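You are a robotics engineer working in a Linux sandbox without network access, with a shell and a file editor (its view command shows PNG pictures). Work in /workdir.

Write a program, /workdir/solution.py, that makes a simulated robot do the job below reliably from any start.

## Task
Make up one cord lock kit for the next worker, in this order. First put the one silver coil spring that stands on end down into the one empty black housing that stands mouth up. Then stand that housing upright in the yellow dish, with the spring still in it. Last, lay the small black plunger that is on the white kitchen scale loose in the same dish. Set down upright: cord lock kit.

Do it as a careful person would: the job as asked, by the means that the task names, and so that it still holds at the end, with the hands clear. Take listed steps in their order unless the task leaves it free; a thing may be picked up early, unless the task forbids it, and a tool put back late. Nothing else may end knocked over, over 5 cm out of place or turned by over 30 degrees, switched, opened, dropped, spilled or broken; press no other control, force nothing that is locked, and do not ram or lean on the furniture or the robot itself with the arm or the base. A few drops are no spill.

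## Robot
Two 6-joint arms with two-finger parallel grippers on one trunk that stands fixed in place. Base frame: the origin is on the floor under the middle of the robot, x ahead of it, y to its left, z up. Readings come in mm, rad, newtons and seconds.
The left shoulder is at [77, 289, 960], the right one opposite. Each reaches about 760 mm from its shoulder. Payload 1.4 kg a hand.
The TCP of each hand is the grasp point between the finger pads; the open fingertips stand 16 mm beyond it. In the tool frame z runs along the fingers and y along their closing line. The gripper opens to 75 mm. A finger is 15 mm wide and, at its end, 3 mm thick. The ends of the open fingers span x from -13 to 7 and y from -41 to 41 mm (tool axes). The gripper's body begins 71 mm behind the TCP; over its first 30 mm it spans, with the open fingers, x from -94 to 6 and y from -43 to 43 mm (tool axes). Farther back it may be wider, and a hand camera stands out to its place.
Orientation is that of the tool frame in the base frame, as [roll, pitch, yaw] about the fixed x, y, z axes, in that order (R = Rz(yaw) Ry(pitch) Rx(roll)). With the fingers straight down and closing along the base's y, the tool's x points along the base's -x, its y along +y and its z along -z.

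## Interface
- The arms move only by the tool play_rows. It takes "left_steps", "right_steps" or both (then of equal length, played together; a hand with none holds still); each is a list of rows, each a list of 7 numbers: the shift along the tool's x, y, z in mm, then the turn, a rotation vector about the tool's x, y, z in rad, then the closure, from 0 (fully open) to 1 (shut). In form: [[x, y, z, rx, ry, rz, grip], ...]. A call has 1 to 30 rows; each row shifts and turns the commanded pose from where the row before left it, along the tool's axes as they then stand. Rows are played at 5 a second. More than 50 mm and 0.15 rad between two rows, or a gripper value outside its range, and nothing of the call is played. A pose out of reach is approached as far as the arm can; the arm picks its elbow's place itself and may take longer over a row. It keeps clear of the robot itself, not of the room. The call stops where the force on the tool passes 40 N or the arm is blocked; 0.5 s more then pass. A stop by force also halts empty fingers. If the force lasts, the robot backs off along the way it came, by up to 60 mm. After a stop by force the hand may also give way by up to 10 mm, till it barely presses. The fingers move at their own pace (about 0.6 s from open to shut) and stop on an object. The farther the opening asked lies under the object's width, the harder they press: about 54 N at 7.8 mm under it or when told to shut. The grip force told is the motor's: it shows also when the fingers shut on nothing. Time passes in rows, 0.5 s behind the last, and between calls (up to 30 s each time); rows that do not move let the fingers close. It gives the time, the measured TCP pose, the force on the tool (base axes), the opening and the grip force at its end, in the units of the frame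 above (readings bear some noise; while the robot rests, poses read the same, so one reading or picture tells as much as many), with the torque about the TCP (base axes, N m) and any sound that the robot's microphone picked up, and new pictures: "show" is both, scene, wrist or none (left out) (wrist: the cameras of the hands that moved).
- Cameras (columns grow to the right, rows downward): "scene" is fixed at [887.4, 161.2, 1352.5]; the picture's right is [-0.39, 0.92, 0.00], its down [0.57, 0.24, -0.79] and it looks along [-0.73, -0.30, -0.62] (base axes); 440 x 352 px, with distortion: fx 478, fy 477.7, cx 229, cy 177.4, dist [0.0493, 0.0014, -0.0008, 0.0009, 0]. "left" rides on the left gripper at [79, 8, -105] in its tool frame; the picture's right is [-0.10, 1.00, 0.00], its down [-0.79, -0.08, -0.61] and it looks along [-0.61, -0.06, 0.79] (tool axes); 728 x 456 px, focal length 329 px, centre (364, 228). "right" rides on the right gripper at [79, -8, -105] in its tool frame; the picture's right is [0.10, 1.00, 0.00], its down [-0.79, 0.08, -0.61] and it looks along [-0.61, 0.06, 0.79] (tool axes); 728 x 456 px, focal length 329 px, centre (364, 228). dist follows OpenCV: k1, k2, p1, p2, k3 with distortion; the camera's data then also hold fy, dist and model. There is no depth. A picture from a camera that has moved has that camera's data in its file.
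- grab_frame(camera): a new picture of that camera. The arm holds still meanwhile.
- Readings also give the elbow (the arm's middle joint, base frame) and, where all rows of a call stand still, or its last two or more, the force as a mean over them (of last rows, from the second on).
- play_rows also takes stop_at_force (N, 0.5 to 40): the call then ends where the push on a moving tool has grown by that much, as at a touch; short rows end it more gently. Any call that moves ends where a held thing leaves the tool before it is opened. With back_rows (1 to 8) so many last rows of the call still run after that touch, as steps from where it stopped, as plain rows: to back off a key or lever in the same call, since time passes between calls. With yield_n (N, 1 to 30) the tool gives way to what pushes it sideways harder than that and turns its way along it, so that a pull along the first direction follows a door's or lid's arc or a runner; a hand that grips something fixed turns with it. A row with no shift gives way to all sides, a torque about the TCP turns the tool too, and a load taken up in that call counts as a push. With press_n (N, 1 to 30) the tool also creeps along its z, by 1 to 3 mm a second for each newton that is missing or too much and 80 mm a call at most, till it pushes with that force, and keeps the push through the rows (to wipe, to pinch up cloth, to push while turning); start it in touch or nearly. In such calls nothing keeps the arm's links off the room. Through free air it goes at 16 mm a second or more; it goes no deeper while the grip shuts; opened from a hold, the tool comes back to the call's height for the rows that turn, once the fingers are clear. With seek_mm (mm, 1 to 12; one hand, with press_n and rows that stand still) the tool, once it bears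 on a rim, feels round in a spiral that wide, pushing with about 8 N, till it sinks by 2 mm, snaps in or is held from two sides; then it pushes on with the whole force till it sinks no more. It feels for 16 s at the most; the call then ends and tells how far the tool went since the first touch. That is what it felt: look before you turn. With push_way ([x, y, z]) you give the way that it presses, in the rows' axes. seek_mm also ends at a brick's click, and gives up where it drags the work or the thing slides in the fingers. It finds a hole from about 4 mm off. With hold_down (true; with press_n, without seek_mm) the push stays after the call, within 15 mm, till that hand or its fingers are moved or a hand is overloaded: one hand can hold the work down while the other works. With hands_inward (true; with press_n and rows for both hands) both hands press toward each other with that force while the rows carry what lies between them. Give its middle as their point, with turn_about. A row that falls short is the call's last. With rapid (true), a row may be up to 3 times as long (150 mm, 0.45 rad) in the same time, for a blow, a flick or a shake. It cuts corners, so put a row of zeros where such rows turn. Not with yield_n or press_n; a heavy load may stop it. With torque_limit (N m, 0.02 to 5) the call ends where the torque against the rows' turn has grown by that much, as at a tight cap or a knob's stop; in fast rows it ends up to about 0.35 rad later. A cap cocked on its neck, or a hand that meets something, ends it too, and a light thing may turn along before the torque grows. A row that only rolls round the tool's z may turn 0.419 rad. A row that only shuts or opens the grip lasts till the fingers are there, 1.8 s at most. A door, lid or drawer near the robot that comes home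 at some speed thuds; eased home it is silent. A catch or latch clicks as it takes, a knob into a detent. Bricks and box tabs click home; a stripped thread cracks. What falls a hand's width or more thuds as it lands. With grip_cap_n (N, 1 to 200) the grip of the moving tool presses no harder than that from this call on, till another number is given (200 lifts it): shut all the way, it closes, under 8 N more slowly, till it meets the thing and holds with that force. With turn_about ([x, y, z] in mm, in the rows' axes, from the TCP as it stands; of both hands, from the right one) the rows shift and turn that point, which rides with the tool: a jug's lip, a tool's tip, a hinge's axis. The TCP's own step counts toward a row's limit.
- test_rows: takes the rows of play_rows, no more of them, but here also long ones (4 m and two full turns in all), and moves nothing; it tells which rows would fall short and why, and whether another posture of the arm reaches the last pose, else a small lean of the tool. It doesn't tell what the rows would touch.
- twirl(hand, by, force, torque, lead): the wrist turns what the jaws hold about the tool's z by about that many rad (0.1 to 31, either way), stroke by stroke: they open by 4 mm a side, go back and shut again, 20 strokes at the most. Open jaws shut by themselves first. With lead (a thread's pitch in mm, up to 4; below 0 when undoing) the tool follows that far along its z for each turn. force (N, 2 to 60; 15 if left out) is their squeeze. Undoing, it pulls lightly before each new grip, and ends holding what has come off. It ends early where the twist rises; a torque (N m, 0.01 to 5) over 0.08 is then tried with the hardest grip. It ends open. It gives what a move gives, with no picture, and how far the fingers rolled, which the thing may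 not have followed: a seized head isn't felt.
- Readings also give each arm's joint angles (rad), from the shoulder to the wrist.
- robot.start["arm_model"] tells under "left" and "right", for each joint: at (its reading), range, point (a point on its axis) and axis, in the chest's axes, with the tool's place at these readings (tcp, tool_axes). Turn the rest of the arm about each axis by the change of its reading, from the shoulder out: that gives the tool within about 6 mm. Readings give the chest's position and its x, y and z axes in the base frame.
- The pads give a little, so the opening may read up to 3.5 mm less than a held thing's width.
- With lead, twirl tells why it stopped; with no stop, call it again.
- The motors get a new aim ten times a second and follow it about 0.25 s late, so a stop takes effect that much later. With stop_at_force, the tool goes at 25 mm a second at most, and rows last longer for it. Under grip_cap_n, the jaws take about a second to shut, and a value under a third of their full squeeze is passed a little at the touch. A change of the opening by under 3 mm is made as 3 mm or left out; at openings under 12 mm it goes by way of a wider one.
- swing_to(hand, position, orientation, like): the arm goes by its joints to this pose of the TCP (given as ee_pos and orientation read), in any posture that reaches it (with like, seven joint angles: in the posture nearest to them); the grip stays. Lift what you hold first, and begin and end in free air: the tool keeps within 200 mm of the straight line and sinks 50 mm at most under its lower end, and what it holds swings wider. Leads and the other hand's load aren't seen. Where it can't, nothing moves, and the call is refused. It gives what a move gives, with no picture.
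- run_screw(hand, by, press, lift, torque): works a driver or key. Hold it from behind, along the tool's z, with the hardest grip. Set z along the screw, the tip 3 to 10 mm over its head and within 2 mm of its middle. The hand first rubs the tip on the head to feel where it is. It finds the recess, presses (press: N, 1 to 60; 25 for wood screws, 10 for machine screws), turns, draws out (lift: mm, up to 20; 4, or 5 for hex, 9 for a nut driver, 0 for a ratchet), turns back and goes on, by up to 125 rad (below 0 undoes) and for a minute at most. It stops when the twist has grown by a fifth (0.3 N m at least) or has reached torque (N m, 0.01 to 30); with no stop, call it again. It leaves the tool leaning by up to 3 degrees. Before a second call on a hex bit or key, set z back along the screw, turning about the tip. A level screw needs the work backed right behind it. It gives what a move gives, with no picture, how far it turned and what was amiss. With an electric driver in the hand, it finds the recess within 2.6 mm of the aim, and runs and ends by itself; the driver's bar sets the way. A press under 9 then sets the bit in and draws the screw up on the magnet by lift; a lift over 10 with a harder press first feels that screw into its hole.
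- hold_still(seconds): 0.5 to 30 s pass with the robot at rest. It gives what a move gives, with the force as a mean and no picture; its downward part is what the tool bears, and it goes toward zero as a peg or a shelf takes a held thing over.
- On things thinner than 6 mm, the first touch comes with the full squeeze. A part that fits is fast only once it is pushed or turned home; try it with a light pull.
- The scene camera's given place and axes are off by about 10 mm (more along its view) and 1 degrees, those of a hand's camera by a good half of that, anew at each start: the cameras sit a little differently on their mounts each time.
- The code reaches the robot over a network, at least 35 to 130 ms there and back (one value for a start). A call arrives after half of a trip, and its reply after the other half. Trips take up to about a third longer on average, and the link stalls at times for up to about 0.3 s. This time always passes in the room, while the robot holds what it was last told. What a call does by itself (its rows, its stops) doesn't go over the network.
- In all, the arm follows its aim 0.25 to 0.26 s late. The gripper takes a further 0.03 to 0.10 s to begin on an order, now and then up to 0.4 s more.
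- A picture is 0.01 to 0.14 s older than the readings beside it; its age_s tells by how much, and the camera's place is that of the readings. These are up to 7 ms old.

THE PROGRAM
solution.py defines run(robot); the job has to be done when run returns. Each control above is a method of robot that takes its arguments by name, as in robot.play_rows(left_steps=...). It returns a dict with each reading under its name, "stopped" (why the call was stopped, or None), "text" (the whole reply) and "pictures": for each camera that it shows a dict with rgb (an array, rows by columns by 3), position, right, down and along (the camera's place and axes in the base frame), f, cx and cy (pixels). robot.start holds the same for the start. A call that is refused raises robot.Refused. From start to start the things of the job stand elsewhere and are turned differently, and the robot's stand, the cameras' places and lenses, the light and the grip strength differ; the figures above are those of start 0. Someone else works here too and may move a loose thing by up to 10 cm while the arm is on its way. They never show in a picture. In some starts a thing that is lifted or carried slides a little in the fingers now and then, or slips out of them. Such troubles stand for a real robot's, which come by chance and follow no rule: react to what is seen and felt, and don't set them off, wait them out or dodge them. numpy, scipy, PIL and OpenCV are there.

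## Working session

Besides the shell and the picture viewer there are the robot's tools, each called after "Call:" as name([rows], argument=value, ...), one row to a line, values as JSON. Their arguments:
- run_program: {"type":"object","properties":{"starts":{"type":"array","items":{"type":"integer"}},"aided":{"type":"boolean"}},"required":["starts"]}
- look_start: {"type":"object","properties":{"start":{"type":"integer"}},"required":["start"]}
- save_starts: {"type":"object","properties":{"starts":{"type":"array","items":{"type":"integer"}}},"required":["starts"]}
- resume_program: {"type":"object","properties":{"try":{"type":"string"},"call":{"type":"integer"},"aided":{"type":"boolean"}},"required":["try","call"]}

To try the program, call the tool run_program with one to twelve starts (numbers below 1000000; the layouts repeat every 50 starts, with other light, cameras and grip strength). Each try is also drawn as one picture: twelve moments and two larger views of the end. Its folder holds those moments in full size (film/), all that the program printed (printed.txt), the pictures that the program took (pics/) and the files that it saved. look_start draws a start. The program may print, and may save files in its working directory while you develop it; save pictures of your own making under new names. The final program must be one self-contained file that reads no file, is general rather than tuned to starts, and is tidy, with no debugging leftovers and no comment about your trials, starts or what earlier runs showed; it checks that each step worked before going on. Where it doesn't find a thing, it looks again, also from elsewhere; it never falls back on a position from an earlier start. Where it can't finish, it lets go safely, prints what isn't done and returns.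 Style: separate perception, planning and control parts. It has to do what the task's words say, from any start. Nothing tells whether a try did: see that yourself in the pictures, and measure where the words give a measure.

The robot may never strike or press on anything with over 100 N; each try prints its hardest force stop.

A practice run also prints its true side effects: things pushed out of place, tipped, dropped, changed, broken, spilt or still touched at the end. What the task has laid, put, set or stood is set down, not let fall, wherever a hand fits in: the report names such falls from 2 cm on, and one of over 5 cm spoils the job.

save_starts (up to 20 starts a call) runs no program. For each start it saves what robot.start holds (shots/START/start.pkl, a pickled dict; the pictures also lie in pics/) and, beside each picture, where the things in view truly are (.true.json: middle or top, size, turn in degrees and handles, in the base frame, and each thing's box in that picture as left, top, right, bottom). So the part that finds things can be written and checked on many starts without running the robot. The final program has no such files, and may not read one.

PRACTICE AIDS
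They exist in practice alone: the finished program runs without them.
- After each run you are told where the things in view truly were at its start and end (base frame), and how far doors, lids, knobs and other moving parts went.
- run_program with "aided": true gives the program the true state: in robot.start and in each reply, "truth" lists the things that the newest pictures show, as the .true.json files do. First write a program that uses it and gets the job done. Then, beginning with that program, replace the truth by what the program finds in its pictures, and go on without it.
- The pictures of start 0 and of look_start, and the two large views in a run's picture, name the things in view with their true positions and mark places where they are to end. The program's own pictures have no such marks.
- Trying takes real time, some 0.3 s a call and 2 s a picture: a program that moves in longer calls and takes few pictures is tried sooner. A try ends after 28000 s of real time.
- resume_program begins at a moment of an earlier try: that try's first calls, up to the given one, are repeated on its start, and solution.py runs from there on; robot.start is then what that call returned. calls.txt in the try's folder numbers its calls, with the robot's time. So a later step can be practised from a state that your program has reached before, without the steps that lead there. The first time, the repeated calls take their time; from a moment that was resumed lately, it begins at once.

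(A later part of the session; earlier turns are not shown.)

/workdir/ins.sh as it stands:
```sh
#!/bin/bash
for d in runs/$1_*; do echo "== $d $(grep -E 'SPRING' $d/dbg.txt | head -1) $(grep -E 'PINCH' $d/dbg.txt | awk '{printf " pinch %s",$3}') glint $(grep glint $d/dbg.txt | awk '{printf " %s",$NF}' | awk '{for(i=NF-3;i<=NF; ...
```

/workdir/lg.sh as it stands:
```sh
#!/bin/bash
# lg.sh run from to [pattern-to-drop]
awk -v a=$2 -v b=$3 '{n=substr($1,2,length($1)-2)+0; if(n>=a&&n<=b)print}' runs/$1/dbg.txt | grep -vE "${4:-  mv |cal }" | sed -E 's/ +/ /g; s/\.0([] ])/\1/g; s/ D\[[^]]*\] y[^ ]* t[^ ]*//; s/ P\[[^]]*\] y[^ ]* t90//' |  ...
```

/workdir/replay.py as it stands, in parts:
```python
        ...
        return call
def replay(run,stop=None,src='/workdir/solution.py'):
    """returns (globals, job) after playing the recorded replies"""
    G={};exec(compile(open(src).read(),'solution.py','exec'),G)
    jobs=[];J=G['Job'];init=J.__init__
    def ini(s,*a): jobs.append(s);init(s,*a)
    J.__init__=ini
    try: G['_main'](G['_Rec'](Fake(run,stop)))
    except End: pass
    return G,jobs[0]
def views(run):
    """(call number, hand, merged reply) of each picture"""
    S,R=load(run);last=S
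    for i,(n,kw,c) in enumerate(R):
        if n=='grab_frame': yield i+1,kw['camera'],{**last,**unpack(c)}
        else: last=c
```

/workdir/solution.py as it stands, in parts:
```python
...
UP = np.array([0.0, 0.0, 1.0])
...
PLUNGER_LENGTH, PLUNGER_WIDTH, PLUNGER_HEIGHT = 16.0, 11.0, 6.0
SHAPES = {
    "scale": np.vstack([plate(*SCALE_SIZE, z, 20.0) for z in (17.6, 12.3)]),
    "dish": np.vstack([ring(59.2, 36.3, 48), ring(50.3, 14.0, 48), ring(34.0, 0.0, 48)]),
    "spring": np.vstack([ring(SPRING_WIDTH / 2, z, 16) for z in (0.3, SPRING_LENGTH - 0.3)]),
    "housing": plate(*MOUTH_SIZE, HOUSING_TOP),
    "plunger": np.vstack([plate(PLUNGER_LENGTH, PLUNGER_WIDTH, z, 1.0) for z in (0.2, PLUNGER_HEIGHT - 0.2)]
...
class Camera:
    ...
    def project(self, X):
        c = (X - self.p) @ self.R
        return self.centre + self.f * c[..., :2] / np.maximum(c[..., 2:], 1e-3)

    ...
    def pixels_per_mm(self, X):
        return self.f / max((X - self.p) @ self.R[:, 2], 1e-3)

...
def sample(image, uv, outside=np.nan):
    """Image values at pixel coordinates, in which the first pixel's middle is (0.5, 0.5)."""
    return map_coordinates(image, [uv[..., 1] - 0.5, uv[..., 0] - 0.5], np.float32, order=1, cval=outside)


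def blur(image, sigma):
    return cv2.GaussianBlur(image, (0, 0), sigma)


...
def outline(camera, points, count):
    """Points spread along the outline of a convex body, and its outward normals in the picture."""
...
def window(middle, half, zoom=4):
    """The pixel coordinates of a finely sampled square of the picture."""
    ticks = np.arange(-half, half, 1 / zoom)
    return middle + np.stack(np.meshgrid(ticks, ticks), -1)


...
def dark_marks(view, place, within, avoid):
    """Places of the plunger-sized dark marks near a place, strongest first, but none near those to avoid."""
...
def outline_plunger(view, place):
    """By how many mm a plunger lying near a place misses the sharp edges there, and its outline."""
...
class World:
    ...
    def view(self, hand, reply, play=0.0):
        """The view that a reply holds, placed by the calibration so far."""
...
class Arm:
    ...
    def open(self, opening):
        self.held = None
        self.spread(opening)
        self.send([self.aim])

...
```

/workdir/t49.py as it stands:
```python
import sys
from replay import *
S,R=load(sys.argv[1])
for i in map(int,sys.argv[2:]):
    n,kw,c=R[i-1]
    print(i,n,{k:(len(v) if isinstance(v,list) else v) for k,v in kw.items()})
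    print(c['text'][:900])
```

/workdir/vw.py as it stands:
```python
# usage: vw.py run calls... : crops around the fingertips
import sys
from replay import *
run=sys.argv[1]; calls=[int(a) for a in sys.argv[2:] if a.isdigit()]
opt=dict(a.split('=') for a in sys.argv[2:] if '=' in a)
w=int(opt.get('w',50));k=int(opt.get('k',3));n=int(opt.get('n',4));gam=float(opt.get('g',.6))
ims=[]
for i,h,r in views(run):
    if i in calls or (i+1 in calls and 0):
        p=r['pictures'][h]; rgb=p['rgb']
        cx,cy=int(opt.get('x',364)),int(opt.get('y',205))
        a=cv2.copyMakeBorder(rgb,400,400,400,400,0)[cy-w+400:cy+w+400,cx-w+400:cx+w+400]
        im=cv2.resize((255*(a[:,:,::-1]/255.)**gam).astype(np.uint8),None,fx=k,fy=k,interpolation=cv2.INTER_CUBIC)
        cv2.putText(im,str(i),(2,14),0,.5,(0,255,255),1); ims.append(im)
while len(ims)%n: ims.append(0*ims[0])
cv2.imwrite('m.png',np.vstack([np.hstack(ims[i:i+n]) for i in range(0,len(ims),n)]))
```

Call:
run_program(starts=[214,264,259,266,277,201,206,232])

```text
start 214: the program ran to its end; ended at 580 s after 266 calls; force stops 0; side effects: none; picture: runs/041_start214/film.png
truly, at the start (base frame, mm): coil spring middle [458.0, -169.0, 758.0], turned -61.0 degrees; housing pocket top [446.0, -63.0, 752.0], turned 61.0 degrees; cord lock housing with spring middle [446.0, -63.0, 762.0], turned 61.0 degrees; yellow dish top [718.0, -25.0, 757.0], turned -168.0 degrees; cord lock plunger middle [561.0, 120.0, 771.0], turned 90.0 degrees; kitchen scale middle [595.0, 150.0, 759.0], turned 90.0 degrees; kitchen scale tare button middle [681.0, 205.0, 769.0], slid to -0.0 (shut 0.0, open 2.0)
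truly, at the end (base frame, mm): housing pocket top [680.0, -63.0, 759.0], turned 23.0 degrees; cord lock housing with spring middle [680.0, -63.0, 769.0], turned 23.0 degrees; yellow dish top [683.0, -44.0, 757.0], turned -171.0 degrees; cord lock plunger middle [674.0, -32.0, 760.0], turned 32.0 degrees
truly, parts that move: kitchen scale tare button slides from 0 (shut) to 2 (open) mm: -0 at the start, -0 to -0 on the way, -0 at the end

start 264: the program ran to its end; ended at 566 s after 272 calls; force stops 0; side effects: plunger was dropped, not set down; cord lock plunger was let fall 6 cm into its place; picture: runs/041_start264/film.png
truly, at the start (base frame, mm): coil spring middle [458.0, -169.0, 758.0], turned -61.0 degrees; housing pocket top [446.0, -63.0, 752.0], turned 61.0 degrees; cord lock housing with spring middle [446.0, -63.0, 762.0], turned 61.0 degrees; yellow dish top [718.0, -25.0, 757.0], turned -168.0 degrees; cord lock plunger middle [561.0, 120.0, 771.0], turned 90.0 degrees; kitchen scale middle [595.0, 150.0, 759.0], turned 90.0 degrees; kitchen scale tare button middle [681.0, 205.0, 769.0], slid to -0.0 (shut 0.0, open 2.0); yellow parts dish middle [718.0, -25.0, 769.0], turned -168.0 degrees
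truly, at the end (base frame, mm): housing pocket top [680.0, -61.0, 759.0], turned 23.0 degrees; cord lock housing with spring middle [680.0, -61.0, 769.0], turned 23.0 degrees; yellow dish top [684.0, -40.0, 757.0], turned -170.0 degrees; cord lock plunger middle [516.0, -97.0, 753.0], turned 71.0 degrees
truly, parts that move: kitchen scale tare button slides from 0 (shut) to 2 (open) mm: -0 at the start, -0 to -0 on the way, -0 at the end
239 the right arm was stopped: stopped in row 12 (right hand): the held thing left the tool; the commanded pose is now the measured one
270 the plunger was not found
Not done: the plunger was not found

start 259: the program ran to its end; ended at 535 s after 253 calls; force stops 0; side effects: none; picture: runs/041_start259/film.png
truly, at the start (base frame, mm): coil spring middle [385.0, -95.0, 758.0], turned -89.0 degrees; housing pocket top [455.0, -111.0, 752.0], turned 145.0 degrees; cord lock housing with spring middle [455.0, -111.0, 762.0], turned 145.0 degrees; yellow dish top [725.0, -35.0, 757.0], turned 9.0 degrees; cord lock plunger middle [537.0, 120.0, 771.0], turned 90.0 degrees; kitchen scale middle [571.0, 150.0, 759.0], turned 90.0 degrees; kitchen scale tare button middle [657.0, 205.0, 769.0], slid to -0.0 (shut 0.0, open 2.0)
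truly, at the end (base frame, mm): housing pocket top [688.0, -71.0, 759.0], turned -159.0 degrees; cord lock housing with spring middle [688.0, -71.0, 769.0], turned -159.0 degrees; yellow dish top [692.0, -52.0, 757.0], turned 6.0 degrees; cord lock plunger middle [682.0, -43.0, 760.0], turned 112.0 degrees; kitchen scale middle [571.0, 150.0, 759.0], turned 90.0 degrees
truly, parts that move: kitchen scale tare button slides from 0 (shut) to 2 (open) mm: -0 at the start, -0 to -0 on the way, -0 at the end

start 266: the program ran to its end; ended at 545 s after 259 calls; force stops 0; side effects: none; picture: runs/041_start266/film.png
truly, at the start (base frame, mm): coil spring middle [426.0, -119.0, 758.0], turned -59.0 degrees; housing pocket top [559.0, -20.0, 752.0], turned 90.0 degrees; cord lock housing with spring middle [559.0, -20.0, 762.0], turned 90.0 degrees; yellow dish top [702.0, -33.0, 757.0], turned -79.0 degrees; cord lock plunger middle [545.0, 120.0, 771.0], turned 90.0 degrees; kitchen scale middle [579.0, 150.0, 759.0], turned 90.0 degrees; kitchen scale tare button middle [665.0, 205.0, 769.0], slid to -0.0 (shut 0.0, open 2.0)
truly, at the end (base frame, mm): housing pocket top [665.0, -61.0, 759.0], turned 22.0 degrees; cord lock housing with spring middle [665.0, -61.0, 769.0], turned 22.0 degrees; yellow dish top [669.0, -43.0, 757.0], turned -74.0 degrees; cord lock plunger middle [665.0, -28.0, 760.0], turned 59.0 degrees; kitchen scale middle [579.0, 150.0, 759.0], turned 90.0 degrees
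truly, parts that move: kitchen scale tare button slides from 0 (shut) to 2 (open) mm: -0 at the start, -0 to -0 on the way, -0 at the end; cord lock button slides from 0 (shut) to 4 (open) mm: -0 at the start, -0 to -0 on the way, -0 at the end

start 277: the program ran to its end; ended at 507 s after 244 calls; force stops 0; side effects: none; picture: runs/041_start277/film.png
truly, at the start (base frame, mm): coil spring middle [441.0, -146.0, 758.0], turned 164.0 degrees; housing pocket top [471.0, -29.0, 752.0], turned -103.0 degrees; cord lock housing with spring middle [471.0, -29.0, 762.0], turned -103.0 degrees; yellow dish top [689.0, -172.0, 757.0], turned 172.0 degrees; cord lock plunger middle [590.0, 70.0, 771.0], turned 90.0 degrees; kitchen scale middle [624.0, 100.0, 759.0], turned 90.0 degrees
truly, at the end (base frame, mm): housing pocket top [684.0, -191.0, 759.0], turned -169.0 degrees; cord lock housing with spring middle [684.0, -191.0, 769.0], turned -169.0 degrees; yellow dish top [689.0, -172.0, 757.0], turned 172.0 degrees; cord lock plunger middle [686.0, -158.0, 760.0], turned 32.0 degrees
truly, parts that move: kitchen scale tare button slides from 0 (shut) to 2 (open) mm: -0 at the start, -0 to -0 on the way, -0 at the end; cord lock button slides from 0 (shut) to 4 (open) mm: -0 at the start, -0 to -0 on the way, -0 at the end

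start 201: the program ran to its end; ended at 479 s after 234 calls; force stops 0; side effects: none; picture: runs/041_start201/film.png
truly, at the start (base frame, mm): coil spring middle [468.0, -225.0, 758.0], turned -161.0 degrees; housing pocket top [393.0, -80.0, 752.0], turned -117.0 degrees; cord lock housing with spring middle [393.0, -80.0, 762.0], turned -117.0 degrees; yellow dish top [533.0, -80.0, 757.0], turned 167.0 degrees; cord lock plunger middle [481.0, 70.0, 771.0], turned 90.0 degrees; yellow parts dish middle [533.0, -80.0, 769.0], turned 167.0 degrees; kitchen scale middle [515.0, 100.0, 759.0], turned 90.0 degrees; kitchen scale tare button middle [601.0, 155.0, 769.0], slid to -0.0 (shut 0.0, open 2.0)
truly, at the end (base frame, mm): housing pocket top [534.0, -96.0, 759.0], turned -155.0 degrees; cord lock housing with spring middle [534.0, -96.0, 769.0], turned -155.0 degrees; yellow dish top [533.0, -80.0, 757.0], turned 167.0 degrees; cord lock plunger middle [518.0, -69.0, 760.0], turned 96.0 degrees; kitchen scale middle [515.0, 100.0, 759.0], turned 90.0 degrees
truly, parts that move: kitchen scale tare button slides from 0 (shut) to 2 (open) mm: -0 at the start, -0 to -0 on the way, -0 at the end

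start 206: the program ran to its end; ended at 476 s after 219 calls; force stops 0; side effects: none; picture: runs/041_start206/film.png
truly, at the start (base frame, mm): coil spring middle [438.0, -34.0, 758.0], turned 93.0 degrees; housing pocket top [370.0, -138.0, 752.0], turned 154.0 degrees; cord lock housing with spring middle [370.0, -138.0, 762.0], turned 154.0 degrees; yellow dish top [644.0, -17.0, 757.0], turned 128.0 degrees; cord lock plunger middle [384.0, 120.0, 771.0], turned 90.0 degrees; kitchen scale middle [418.0, 150.0, 759.0], turned 90.0 degrees; kitchen scale tare button middle [504.0, 205.0, 769.0], slid to -0.0 (shut 0.0, open 2.0); hand brush middle [718.0, -140.0, 789.0], turned 180.0 degrees; yellow parts dish middle [644.0, -17.0, 769.0], turned 128.0 degrees; bottle cap middle [618.0, 300.0, 940.0], turned 90.0 degrees; green drinking bottle middle [618.0, 300.0, 849.0], turned 90.0 degrees
truly, at the end (base frame, mm): housing pocket top [644.0, -36.0, 759.0], turned -155.0 degrees; cord lock housing with spring middle [644.0, -36.0, 769.0], turned -155.0 degrees; yellow dish top [644.0, -17.0, 757.0], turned 128.0 degrees; cord lock plunger middle [626.0, -11.0, 760.0], turned 113.0 degrees; bottle cap middle [618.0, 300.0, 940.0], turned 90.0 degrees; kitchen scale middle [418.0, 150.0, 759.0], turned 90.0 degrees; kitchen scale tare button middle [504.0, 205.0, 769.0], slid to -0.0 (shut 0.0, open 2.0); green drinking bottle middle [618.0, 300.0, 849.0], turned 90.0 degrees
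truly, parts that move: kitchen scale tare button slides from 0 (shut) to 2 (open) mm: -0 at the start, -0 to -0 on the way, -0 at the end

start 232: the program ran to its end; ended at 484 s after 221 calls; force stops 0; side effects: none; picture: runs/041_start232/film.png
truly, at the start (base frame, mm): coil spring middle [325.0, -170.0, 758.0], turned 165.0 degrees; housing pocket top [362.0, -19.0, 752.0], turned -112.0 degrees; cord lock housing with spring middle [362.0, -19.0, 762.0], turned -112.0 degrees; yellow dish top [480.0, -100.0, 757.0], turned -50.0 degrees; cord lock plunger middle [452.0, 70.0, 771.0], turned 90.0 degrees; kitchen scale middle [486.0, 100.0, 759.0], turned 90.0 degrees; yellow parts dish middle [480.0, -100.0, 769.0], turned -50.0 degrees; kitchen scale tare button middle [572.0, 155.0, 769.0], slid to -0.0 (shut 0.0, open 2.0); bottle cap middle [686.0, 250.0, 940.0], turned 90.0 degrees; green drinking bottle middle [686.0, 250.0, 849.0], turned 90.0 degrees
truly, at the end (base frame, mm): coil spring middle [482.0, -115.0, 768.0], turned 163.0 degrees; housing pocket top [482.0, -115.0, 759.0], turned -155.0 degrees; cord lock housing with spring middle [482.0, -115.0, 769.0], turned -155.0 degrees; yellow dish top [480.0, -100.0, 757.0], turned -49.0 degrees; cord lock plunger middle [465.0, -91.0, 760.0], turned 112.0 degrees; cord lock housing middle [565.0, 477.0, 756.0], turned 79.0 degrees; cord lock plunger middle [556.0, 505.0, 753.0], turned 119.0 degrees; cord lock plunger middle [580.0, 459.0, 753.0], turned 169.0 degrees; cord lock plunger middle [574.0, 501.0, 759.0], turned -11.0 degrees; cord lock housing middle [590.0, 440.0, 756.0], turned 119.0 degrees; cord lock plunger middle [574.0, 501.0, 753.0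], turned -74.0 degrees; cord lock plunger middle [589.0, 489.0, 759.0], turned -151.0 degrees; cord lock plunger middle [593.0, 471.0, 753.0], turned 29.0 degrees; cord lock plunger middle [589.0, 489.0, 753.0], turned 72.0 degrees; cord lock housing middle [463.0, 673.0, 760.0], turned 176.0 degrees; cord lock housing middle [432.0, 703.0, 772.0], turned 47.0 degrees
truly, parts that move: kitchen scale tare button slides from 0 (shut) to 2 (open) mm: -0 at the start, -0 to -0 on the way, -0 at the end
```

```bash
cd /workdir; ./ins.sh 041; ./lg.sh 041_start264 212 272 | cut -c1-200;  for d in runs/041_*; do echo "$d $(grep -E 'PLUNGER|gripped plunger|take plunger|feel plunger' $d/dbg.txt | awk '/PLUNGER/{printf " | %s %s %s",$3,$4,$5} /feel/{printf " feel %s",$4} /take plunger/{m=$0; n++} /gripped/{sub(/.*miss/,"",m); printf " n=%d miss%s -> %s %s",n,m,$4,$5; n=0}') $(grep felt $d/dbg.txt | tail -1)"; done; python t49.py runs/041_start264 235 236 238 | cut -c1-600; python vw.py runs/041_start264 232 234 237 239 w=70 k=5 n=2
```

```text
== runs/041_start201 [60] SPRING right [ 0.0 -0.2]  pinch 0.00 glint  1.74 4.42 3.15 2.05
[96] aim [0.9 0.1 6.5] :: 4.50F:0.9/2.3 5.80F:0.5/6.3 5.80T:1.0/5.2 5.80T:0.3/4.8
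== runs/041_start206 [66] SPRING right [ 0.0 -0.4]  pinch 0.00 glint  1.74 3.63 2.08 2.02
[108] aim [1.1 0.1 5.9] :: 4.50F:-0.0/4.1
== runs/041_start214 [59] SPRING right [0.0 0.7]  pinch 0.00 glint  0.84 0.78 0.77 0.82
[101] aim [ 1.5 -0.1 7.1] :: 4.50F:1.9/2.8
[114] aim [1.2 0.2 7.0] :: 4.50F:1.4/5.9 5.80T:-0.2/7.0
== runs/041_start232 [64] SPRING right [ 0.0 -0.6]  pinch 0.00 glint  3.29 4.08 2.62 2.89
[100] aim [-0.5 -0.1 5.8] :: 4.50F:0.7/2.5 5.80F:0.7/3.7 5.80T:-1.1/5.8 5.80T:-1.0/6.0 5.80T:-1.2/6.0 5.80T:-0.3/6.3
== runs/041_start259 [59] SPRING right [0.0 0.1]  pinch 0.00 glint  0.53 0.64 1.86 0.71
[95] aim [-0.4 -0.1 5.1] :: 4.50F:0.2/3.0 5.80T:-0.6/5.8
== runs/041_start264 [59] SPRING right [0.0 0.1]  pinch 0.00 glint  0.77 0.67 1.40 0.77
[97] aim [ 0.3 -0.1 5.1] :: 4.50F:-0.2/4.2
== runs/041_start266 [63] SPRING right [0.0 0.5]  pinch 0.00 glint  0.74 0.61 1.32 0.75
[101] aim [-0.2 -0.1 6.1] :: 4.50F:0.2/3.9
== runs/041_start277 [68] SPRING right [ 0.0 -0.1]  pinch 0.00 glint  2.52 4.44 3.65 3.61
[106] aim [-0.0 0.1 6.0] :: 4.50F:1.2/2.8 5.80F:1.4/5.3 5.80T:0.7/5.2 5.80T:-1.0/7.0 5.80T:0.0/5.8
[213] see plunger [-0 1.6 -0] -179 0.43
[215] see plunger [ 1.5 -2.2 -0] -178 0.42
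[217] see plunger [ 0.6 5.4 -0] -179 0.23
[220] see plunger [ 1 0.7 -0] -179 0.28
[222] see plunger [ 0.7 0.1 -0] 179 0.32
[224] feel plunger -0.58 [-6.7 -4.5 2.6]
[225] see plunger [-4.5 -7.9 -0] 10 0.47
[225] felt -0.05 750.83 [-0.1 -0.1 0.4]
[227] see plunger [ 2.2 3.6 -0] 178 0.26
[227] take plunger miss [-0.4 1.6 -0.9]
[229] see plunger [ 0.9 2.2 -0] -180 0.26
[229] take plunger miss [-0.2 1.2 0.1]
[231] see plunger [-1.2 -0.7 -0] -179 0.33
[231] take plunger miss [-1.1 1 -1.7]
[233] see plunger [-0.3 -0.8 -0] 180 0.34
[233] take plunger miss [-1.4 0.1 -0.8]
[235] see plunger [-0.5 -0.1 -0] -180 0.33
[235] take plunger miss [-1 -1.1 -1.3]
[236] gripped plunger 16.60 11.60 [ 8.5 0 16.3]
[239] TROUBLE the right arm was stopped: stopped in row 12 (right hand): the held thing left the tool; the commanded pose is now the measured one
[244] see housing [-0.2 -0.7 0] 22 0.76 glint 1.40
[246] see housing [-0.6 -0.6 0] 20 0.74 glint 0.77
[248] see plunger NOT FOUND 2.56
[250] see plunger NOT FOUND 2.35
[259] see plunger NOT FOUND 3.62
[261] see plunger NOT FOUND 3.20
[268] see plunger NOT FOUND 1.16
[270] see plunger NOT FOUND 1.16
[270] TROUBLE the plunger was not found
runs/041_start201  | right 27.00 23.00 feel 0.30 n=2 miss [-1.8 -1.0 -0.1] -> 9.30 22.30 [212] felt 0.61 747.09 [-0.1 -0.0  0.3]
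runs/041_start206  | right 21.00 23.00 feel 0.64 n=4 miss [-0.9 -1.6 -0.6] -> 9.60 9.70 [193] felt 1.06 744.71 [-0.3  0.1  0.9]
runs/041_start214  | right 45.00 31.00 feel -0.41 n=2 miss [-1.1 -0.7 -0.4] -> 16.80 13.10 [244] felt -0.10 750.87 [-0.1  0.2  0.3]
runs/041_start232  | right 24.00 23.00 feel 0.95 n=2 miss [ 0.8 -0.5 -0.2] -> 9.20 24.00 [198] felt 0.84 746.51 [-0.6  0.3  1.2]
runs/041_start259  | right 48.00 23.00 feel 0.76 n=3 miss [-1.5 -0.8 -3.9] -> 8.50 35.10 [228] felt 0.06 749.80 [-0.0 -0.1  0.1]
runs/041_start264  | right 45.00 31.00 feel -0.58 n=5 miss [-1.0 -1.1 -1.3] -> 16.60 11.60 [225] felt -0.05 750.83 [-0.1 -0.1  0.4]
runs/041_start266  | left 12.00 23.00 feel -0.07 n=2 miss [ 1.0 -0.6  0.3] -> 9.40 19.60 [235] felt 1.11 749.76 [-0.7  0.3  1.3]
runs/041_start277  | right 45.00 31.00 feel 0.20 n=3 miss [-0.7 -0.4 -0.5] -> 16.50 12.70 [220] felt -0.14 748.87 [-0.2  0.0  0.4]
235 grab_frame {'camera': 'right'}
taken
236 play_rows {'right_steps': 3, 'grip_cap_n': 12}
clock: 502.0
left_ee_pos: [274.0, 389.8, 991.4]
left_orientation: [-3.131, -0.025, -2.793]
left_contact_force: [1.5, 1.1, 0.7]
left_mean force: [1.37, 0.49, 0.32]
left_ft_torque: [-0.01, -0.06, 0.03]
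left_width: 40.0
left_finger_force: 0.0
left_joint angles: [-0.394, 0.038, 0.0, 1.747, 1.382, 1.56, -0.047]
left_elbow: [88.1, 311.0, 1223.8]
right_ee_pos: [557.4, 123.4, 797.0]
right_orientation: [3.129, 0.839, -2.189]
right_contact_force: [-5.4, -3.3, -0.3]
right_mean force: [-2.95, -2.24, -0.08]
right_ft_torque: [0.03, -0.05, 0.0]
right_width: 16.6
right_finger_force: 11.6
right_joint angles: [0.661, 1.192, 0.0, 0.883, 0.251, 1.344, -0.199]
right_elbow: [269.0, -137.1, 1056.9]
right joints allow a turn about the tool's z of: [2.269, -1.745]
chest position: [0.1, 0.2, 960.0]
chest axes: [[1.0, 0.0, 0.0], [0.0, 1.0, 0.0], [0.0, 0.0, 1.0]]
238 grab_frame {'camera': 'right'}
takenTraceback (most recent call last):
  File "/workdir/vw.py", line 16, in <module>
    cv2.imwrite('m.png',np.vstack([np.hstack(ims[i:i+n]) for i in range(0,len(ims),n)]))
                        ~~~~~~~~~^^^^^^^^^^^^^^^^^^^^^^^^^^^^^^^^^^^^^^^^^^^^^^^^^^^^^^
    return _nx.concatenate(arrs, 0, dtype=dtype, casting=casting)
           ~~~~~~~~~~~~~~~^^^^^^^^^^^^^^^^^^^^^^^^^^^^^^^^^^^^^^^
ValueError: need at least one array to concatenate
```

View /workdir/m.png

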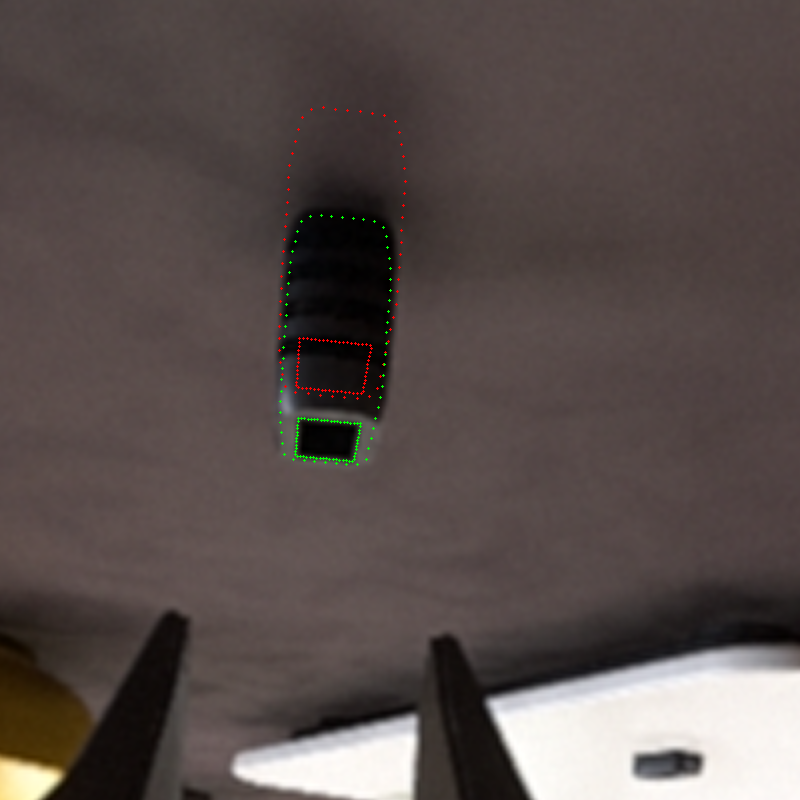

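```bash
cd /workdir && python vw.py runs/041_start264 225 235 238 240 w=70 k=5 n=2 && cp m.png m1.png; python vw.py runs/041_start277 $(grep 'gripped plunger' runs/041_start277/dbg.txt | tr -d '[]' | awk '{print $1-1, $1+2}') w=70 k=5 n=2; python -c "
import cv2,numpy as np
cv2.imwrite('m.png',np.vstack([cv2.imread('m1.png'),cv2.imread('m.png')]))"; python t49.py runs/041_start264 237 239 | grep -E "right_(width|finger|ee_pos|contact)|stopp|sound|play_rows"
```

```text
237 play_rows {'right_steps': 7}
right_ee_pos: [557.1, 122.2, 823.3]
right_contact_force: [-1.1, 0.5, -0.9]
right_width: 16.6
right_finger_force: 11.4
239 play_rows {'right_steps': 13}
right_ee_pos: [666.4, -29.6, 829.4]
right_contact_force: [8.7, 4.9, -1.2]
right_width: 0.0
right_finger_force: 38.2
stopped in row 12 (right hand): the held thing left the tool; 
```

View /workdir/m.png

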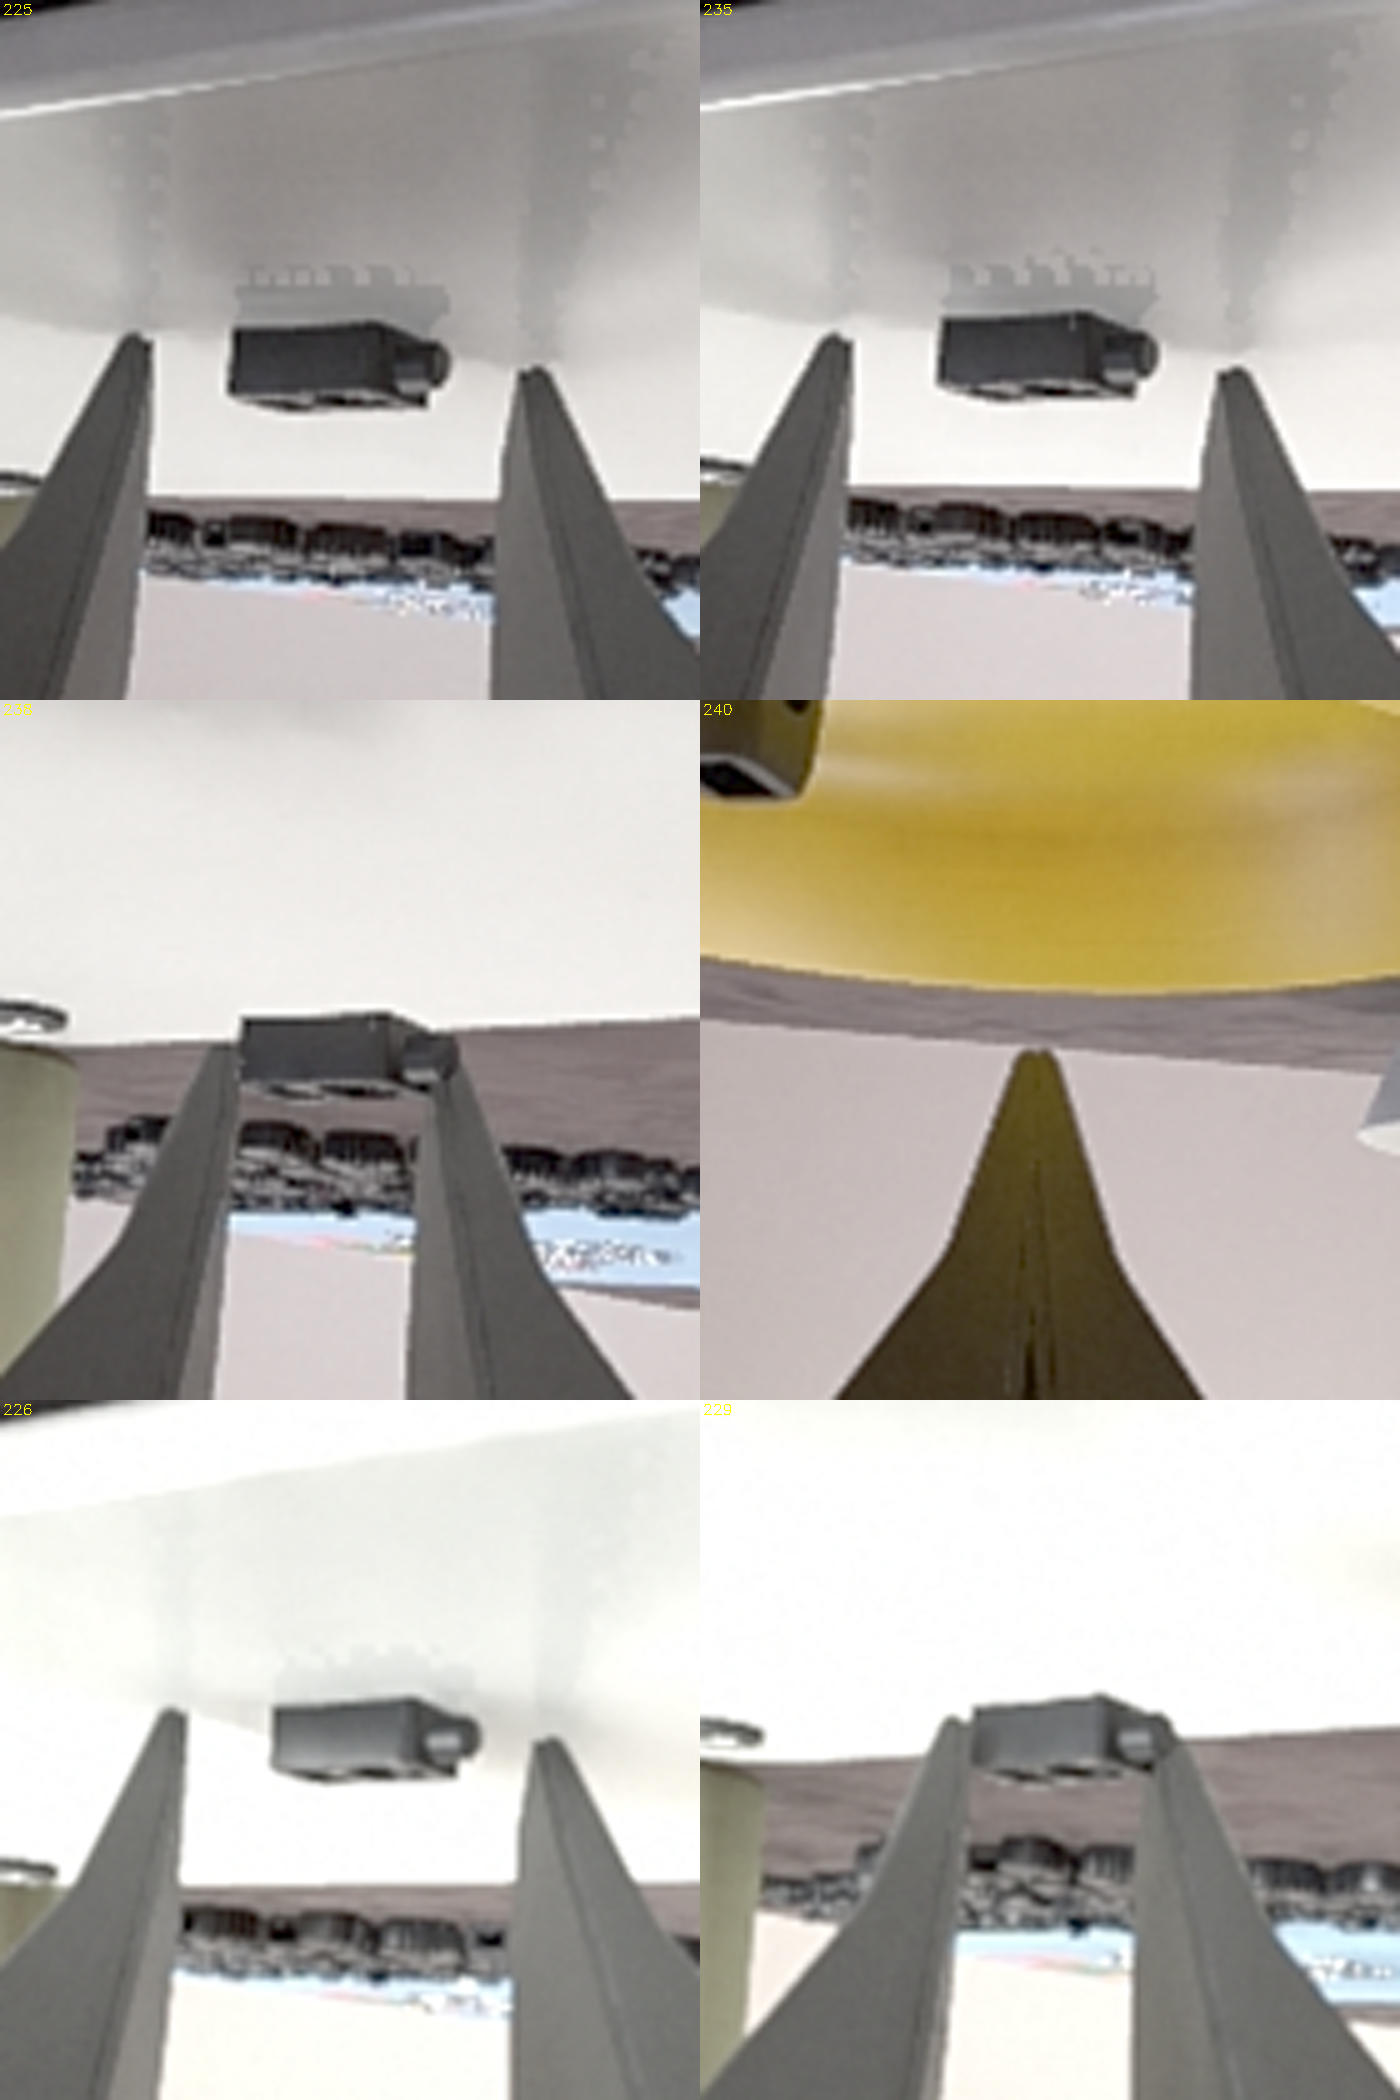

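```bash
cd /workdir && python vw.py runs/041_start264 252 254 256 259 268 270 w=228 k=1 n=3 y=228 g=0.6
```

```text
(no output)
```

View /workdir/m.png

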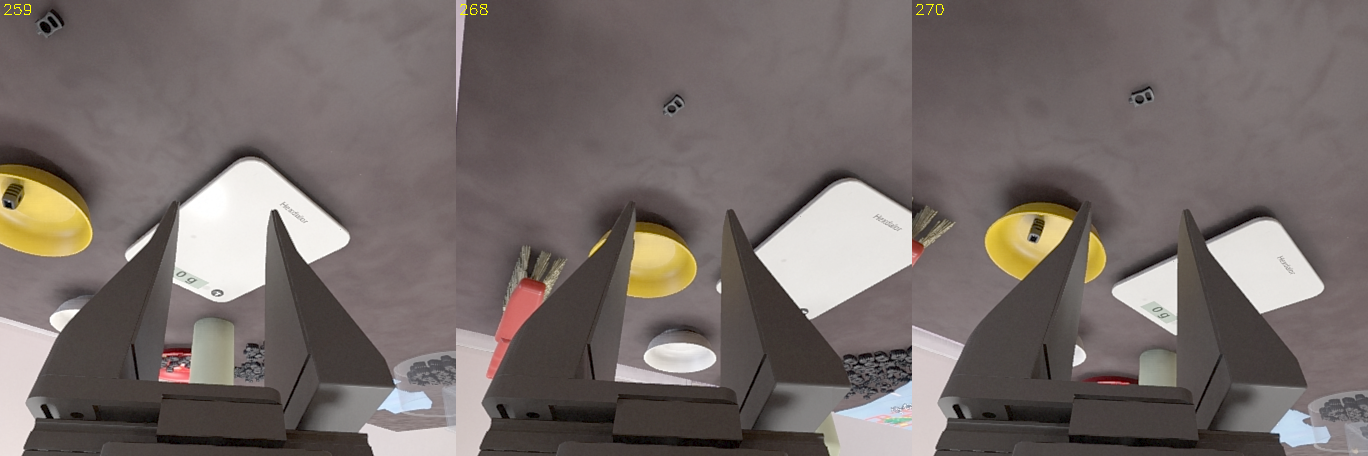

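```bash
cd /workdir && cat > t82.py <<'EOF'
from replay import *
rn='runs/041_start264'
G,job=replay(rn,267,rn+'/solution.py')
globals().update({k:v for k,v in G.items() if not k.startswith('__') and k!='run'})
w=job.world; arm=job.arms[job.active]
place=w.place(w.things['plunger']); print(place)
vs=[w.view(arm.hand,r) for i,h,r in views(rn) if i in (259,268,270)]
pickle.dump(([ (dict(rgb=v.rgb,f=v.f,cx=v.centre[0],cy=v.centre[1],position=v.camera.p,right=v.camera.R[:,0],down=v.camera.R[:,1],along=v.camera.R[:,2]),v.clear) for v in vs],place),open('pl_dark.pkl','wb'))
ims=[]
for v in vs:
    mark=dark_marks(v,place,70,[])[0]
    camera=v.camera
    middle, size = camera.project(mark + PLUNGER_HEIGHT / 2 * UP), camera.pixels_per_mm(mark)
    uv = window(middle, 16 * size)
    smooth = blur(v.grey, 0.7)
    st = sample(np.hypot(cv2.Sobel(smooth, -1, 1, 0), cv2.Sobel(smooth, -1, 0, 1)) * v.clear, uv, 0)
    miss,e=outline_plunger(v,mark); print(miss,np.median(st),np.percentile(st,99.5),np.degrees(e.yaw))
    a=np.stack([sample(v.rgb[...,c],uv,0) for c in (2,1,0)],-1)*1.8
    b=np.dstack([st/st.max()*255]*3); c=np.dstack([(st>k*np.percentile(st,99.5))*255 for k in (.2,.35,.5)])
    for u in (camera.project(outline(camera,e.place+SHAPES['plunger']@e.axes.T,60)[0])-uv[0,0])*4: cv2.circle(a,tuple(u.astype(int)),0,(0,255,0),-1)
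    ims.append(cv2.resize(np.clip(np.hstack([a,b,c]),0,255).astype(np.uint8),(1050,350)))
cv2.imwrite('m.png',np.vstack(ims))
EOF
python t82.py
```

```text
239 the right arm was stopped: stopped in row 12 (right hand): the held thing left the tool; the commanded pose is now the measured one
[536.0 -80.0 751.1]
1.3247006319875136 7.885469 162.76753 152.2396239117689
1.156459096652887 8.165091 205.76625 -18.442097310803916
1.1563513194947321 7.2176867 210.34929 -19.559270664700925
```

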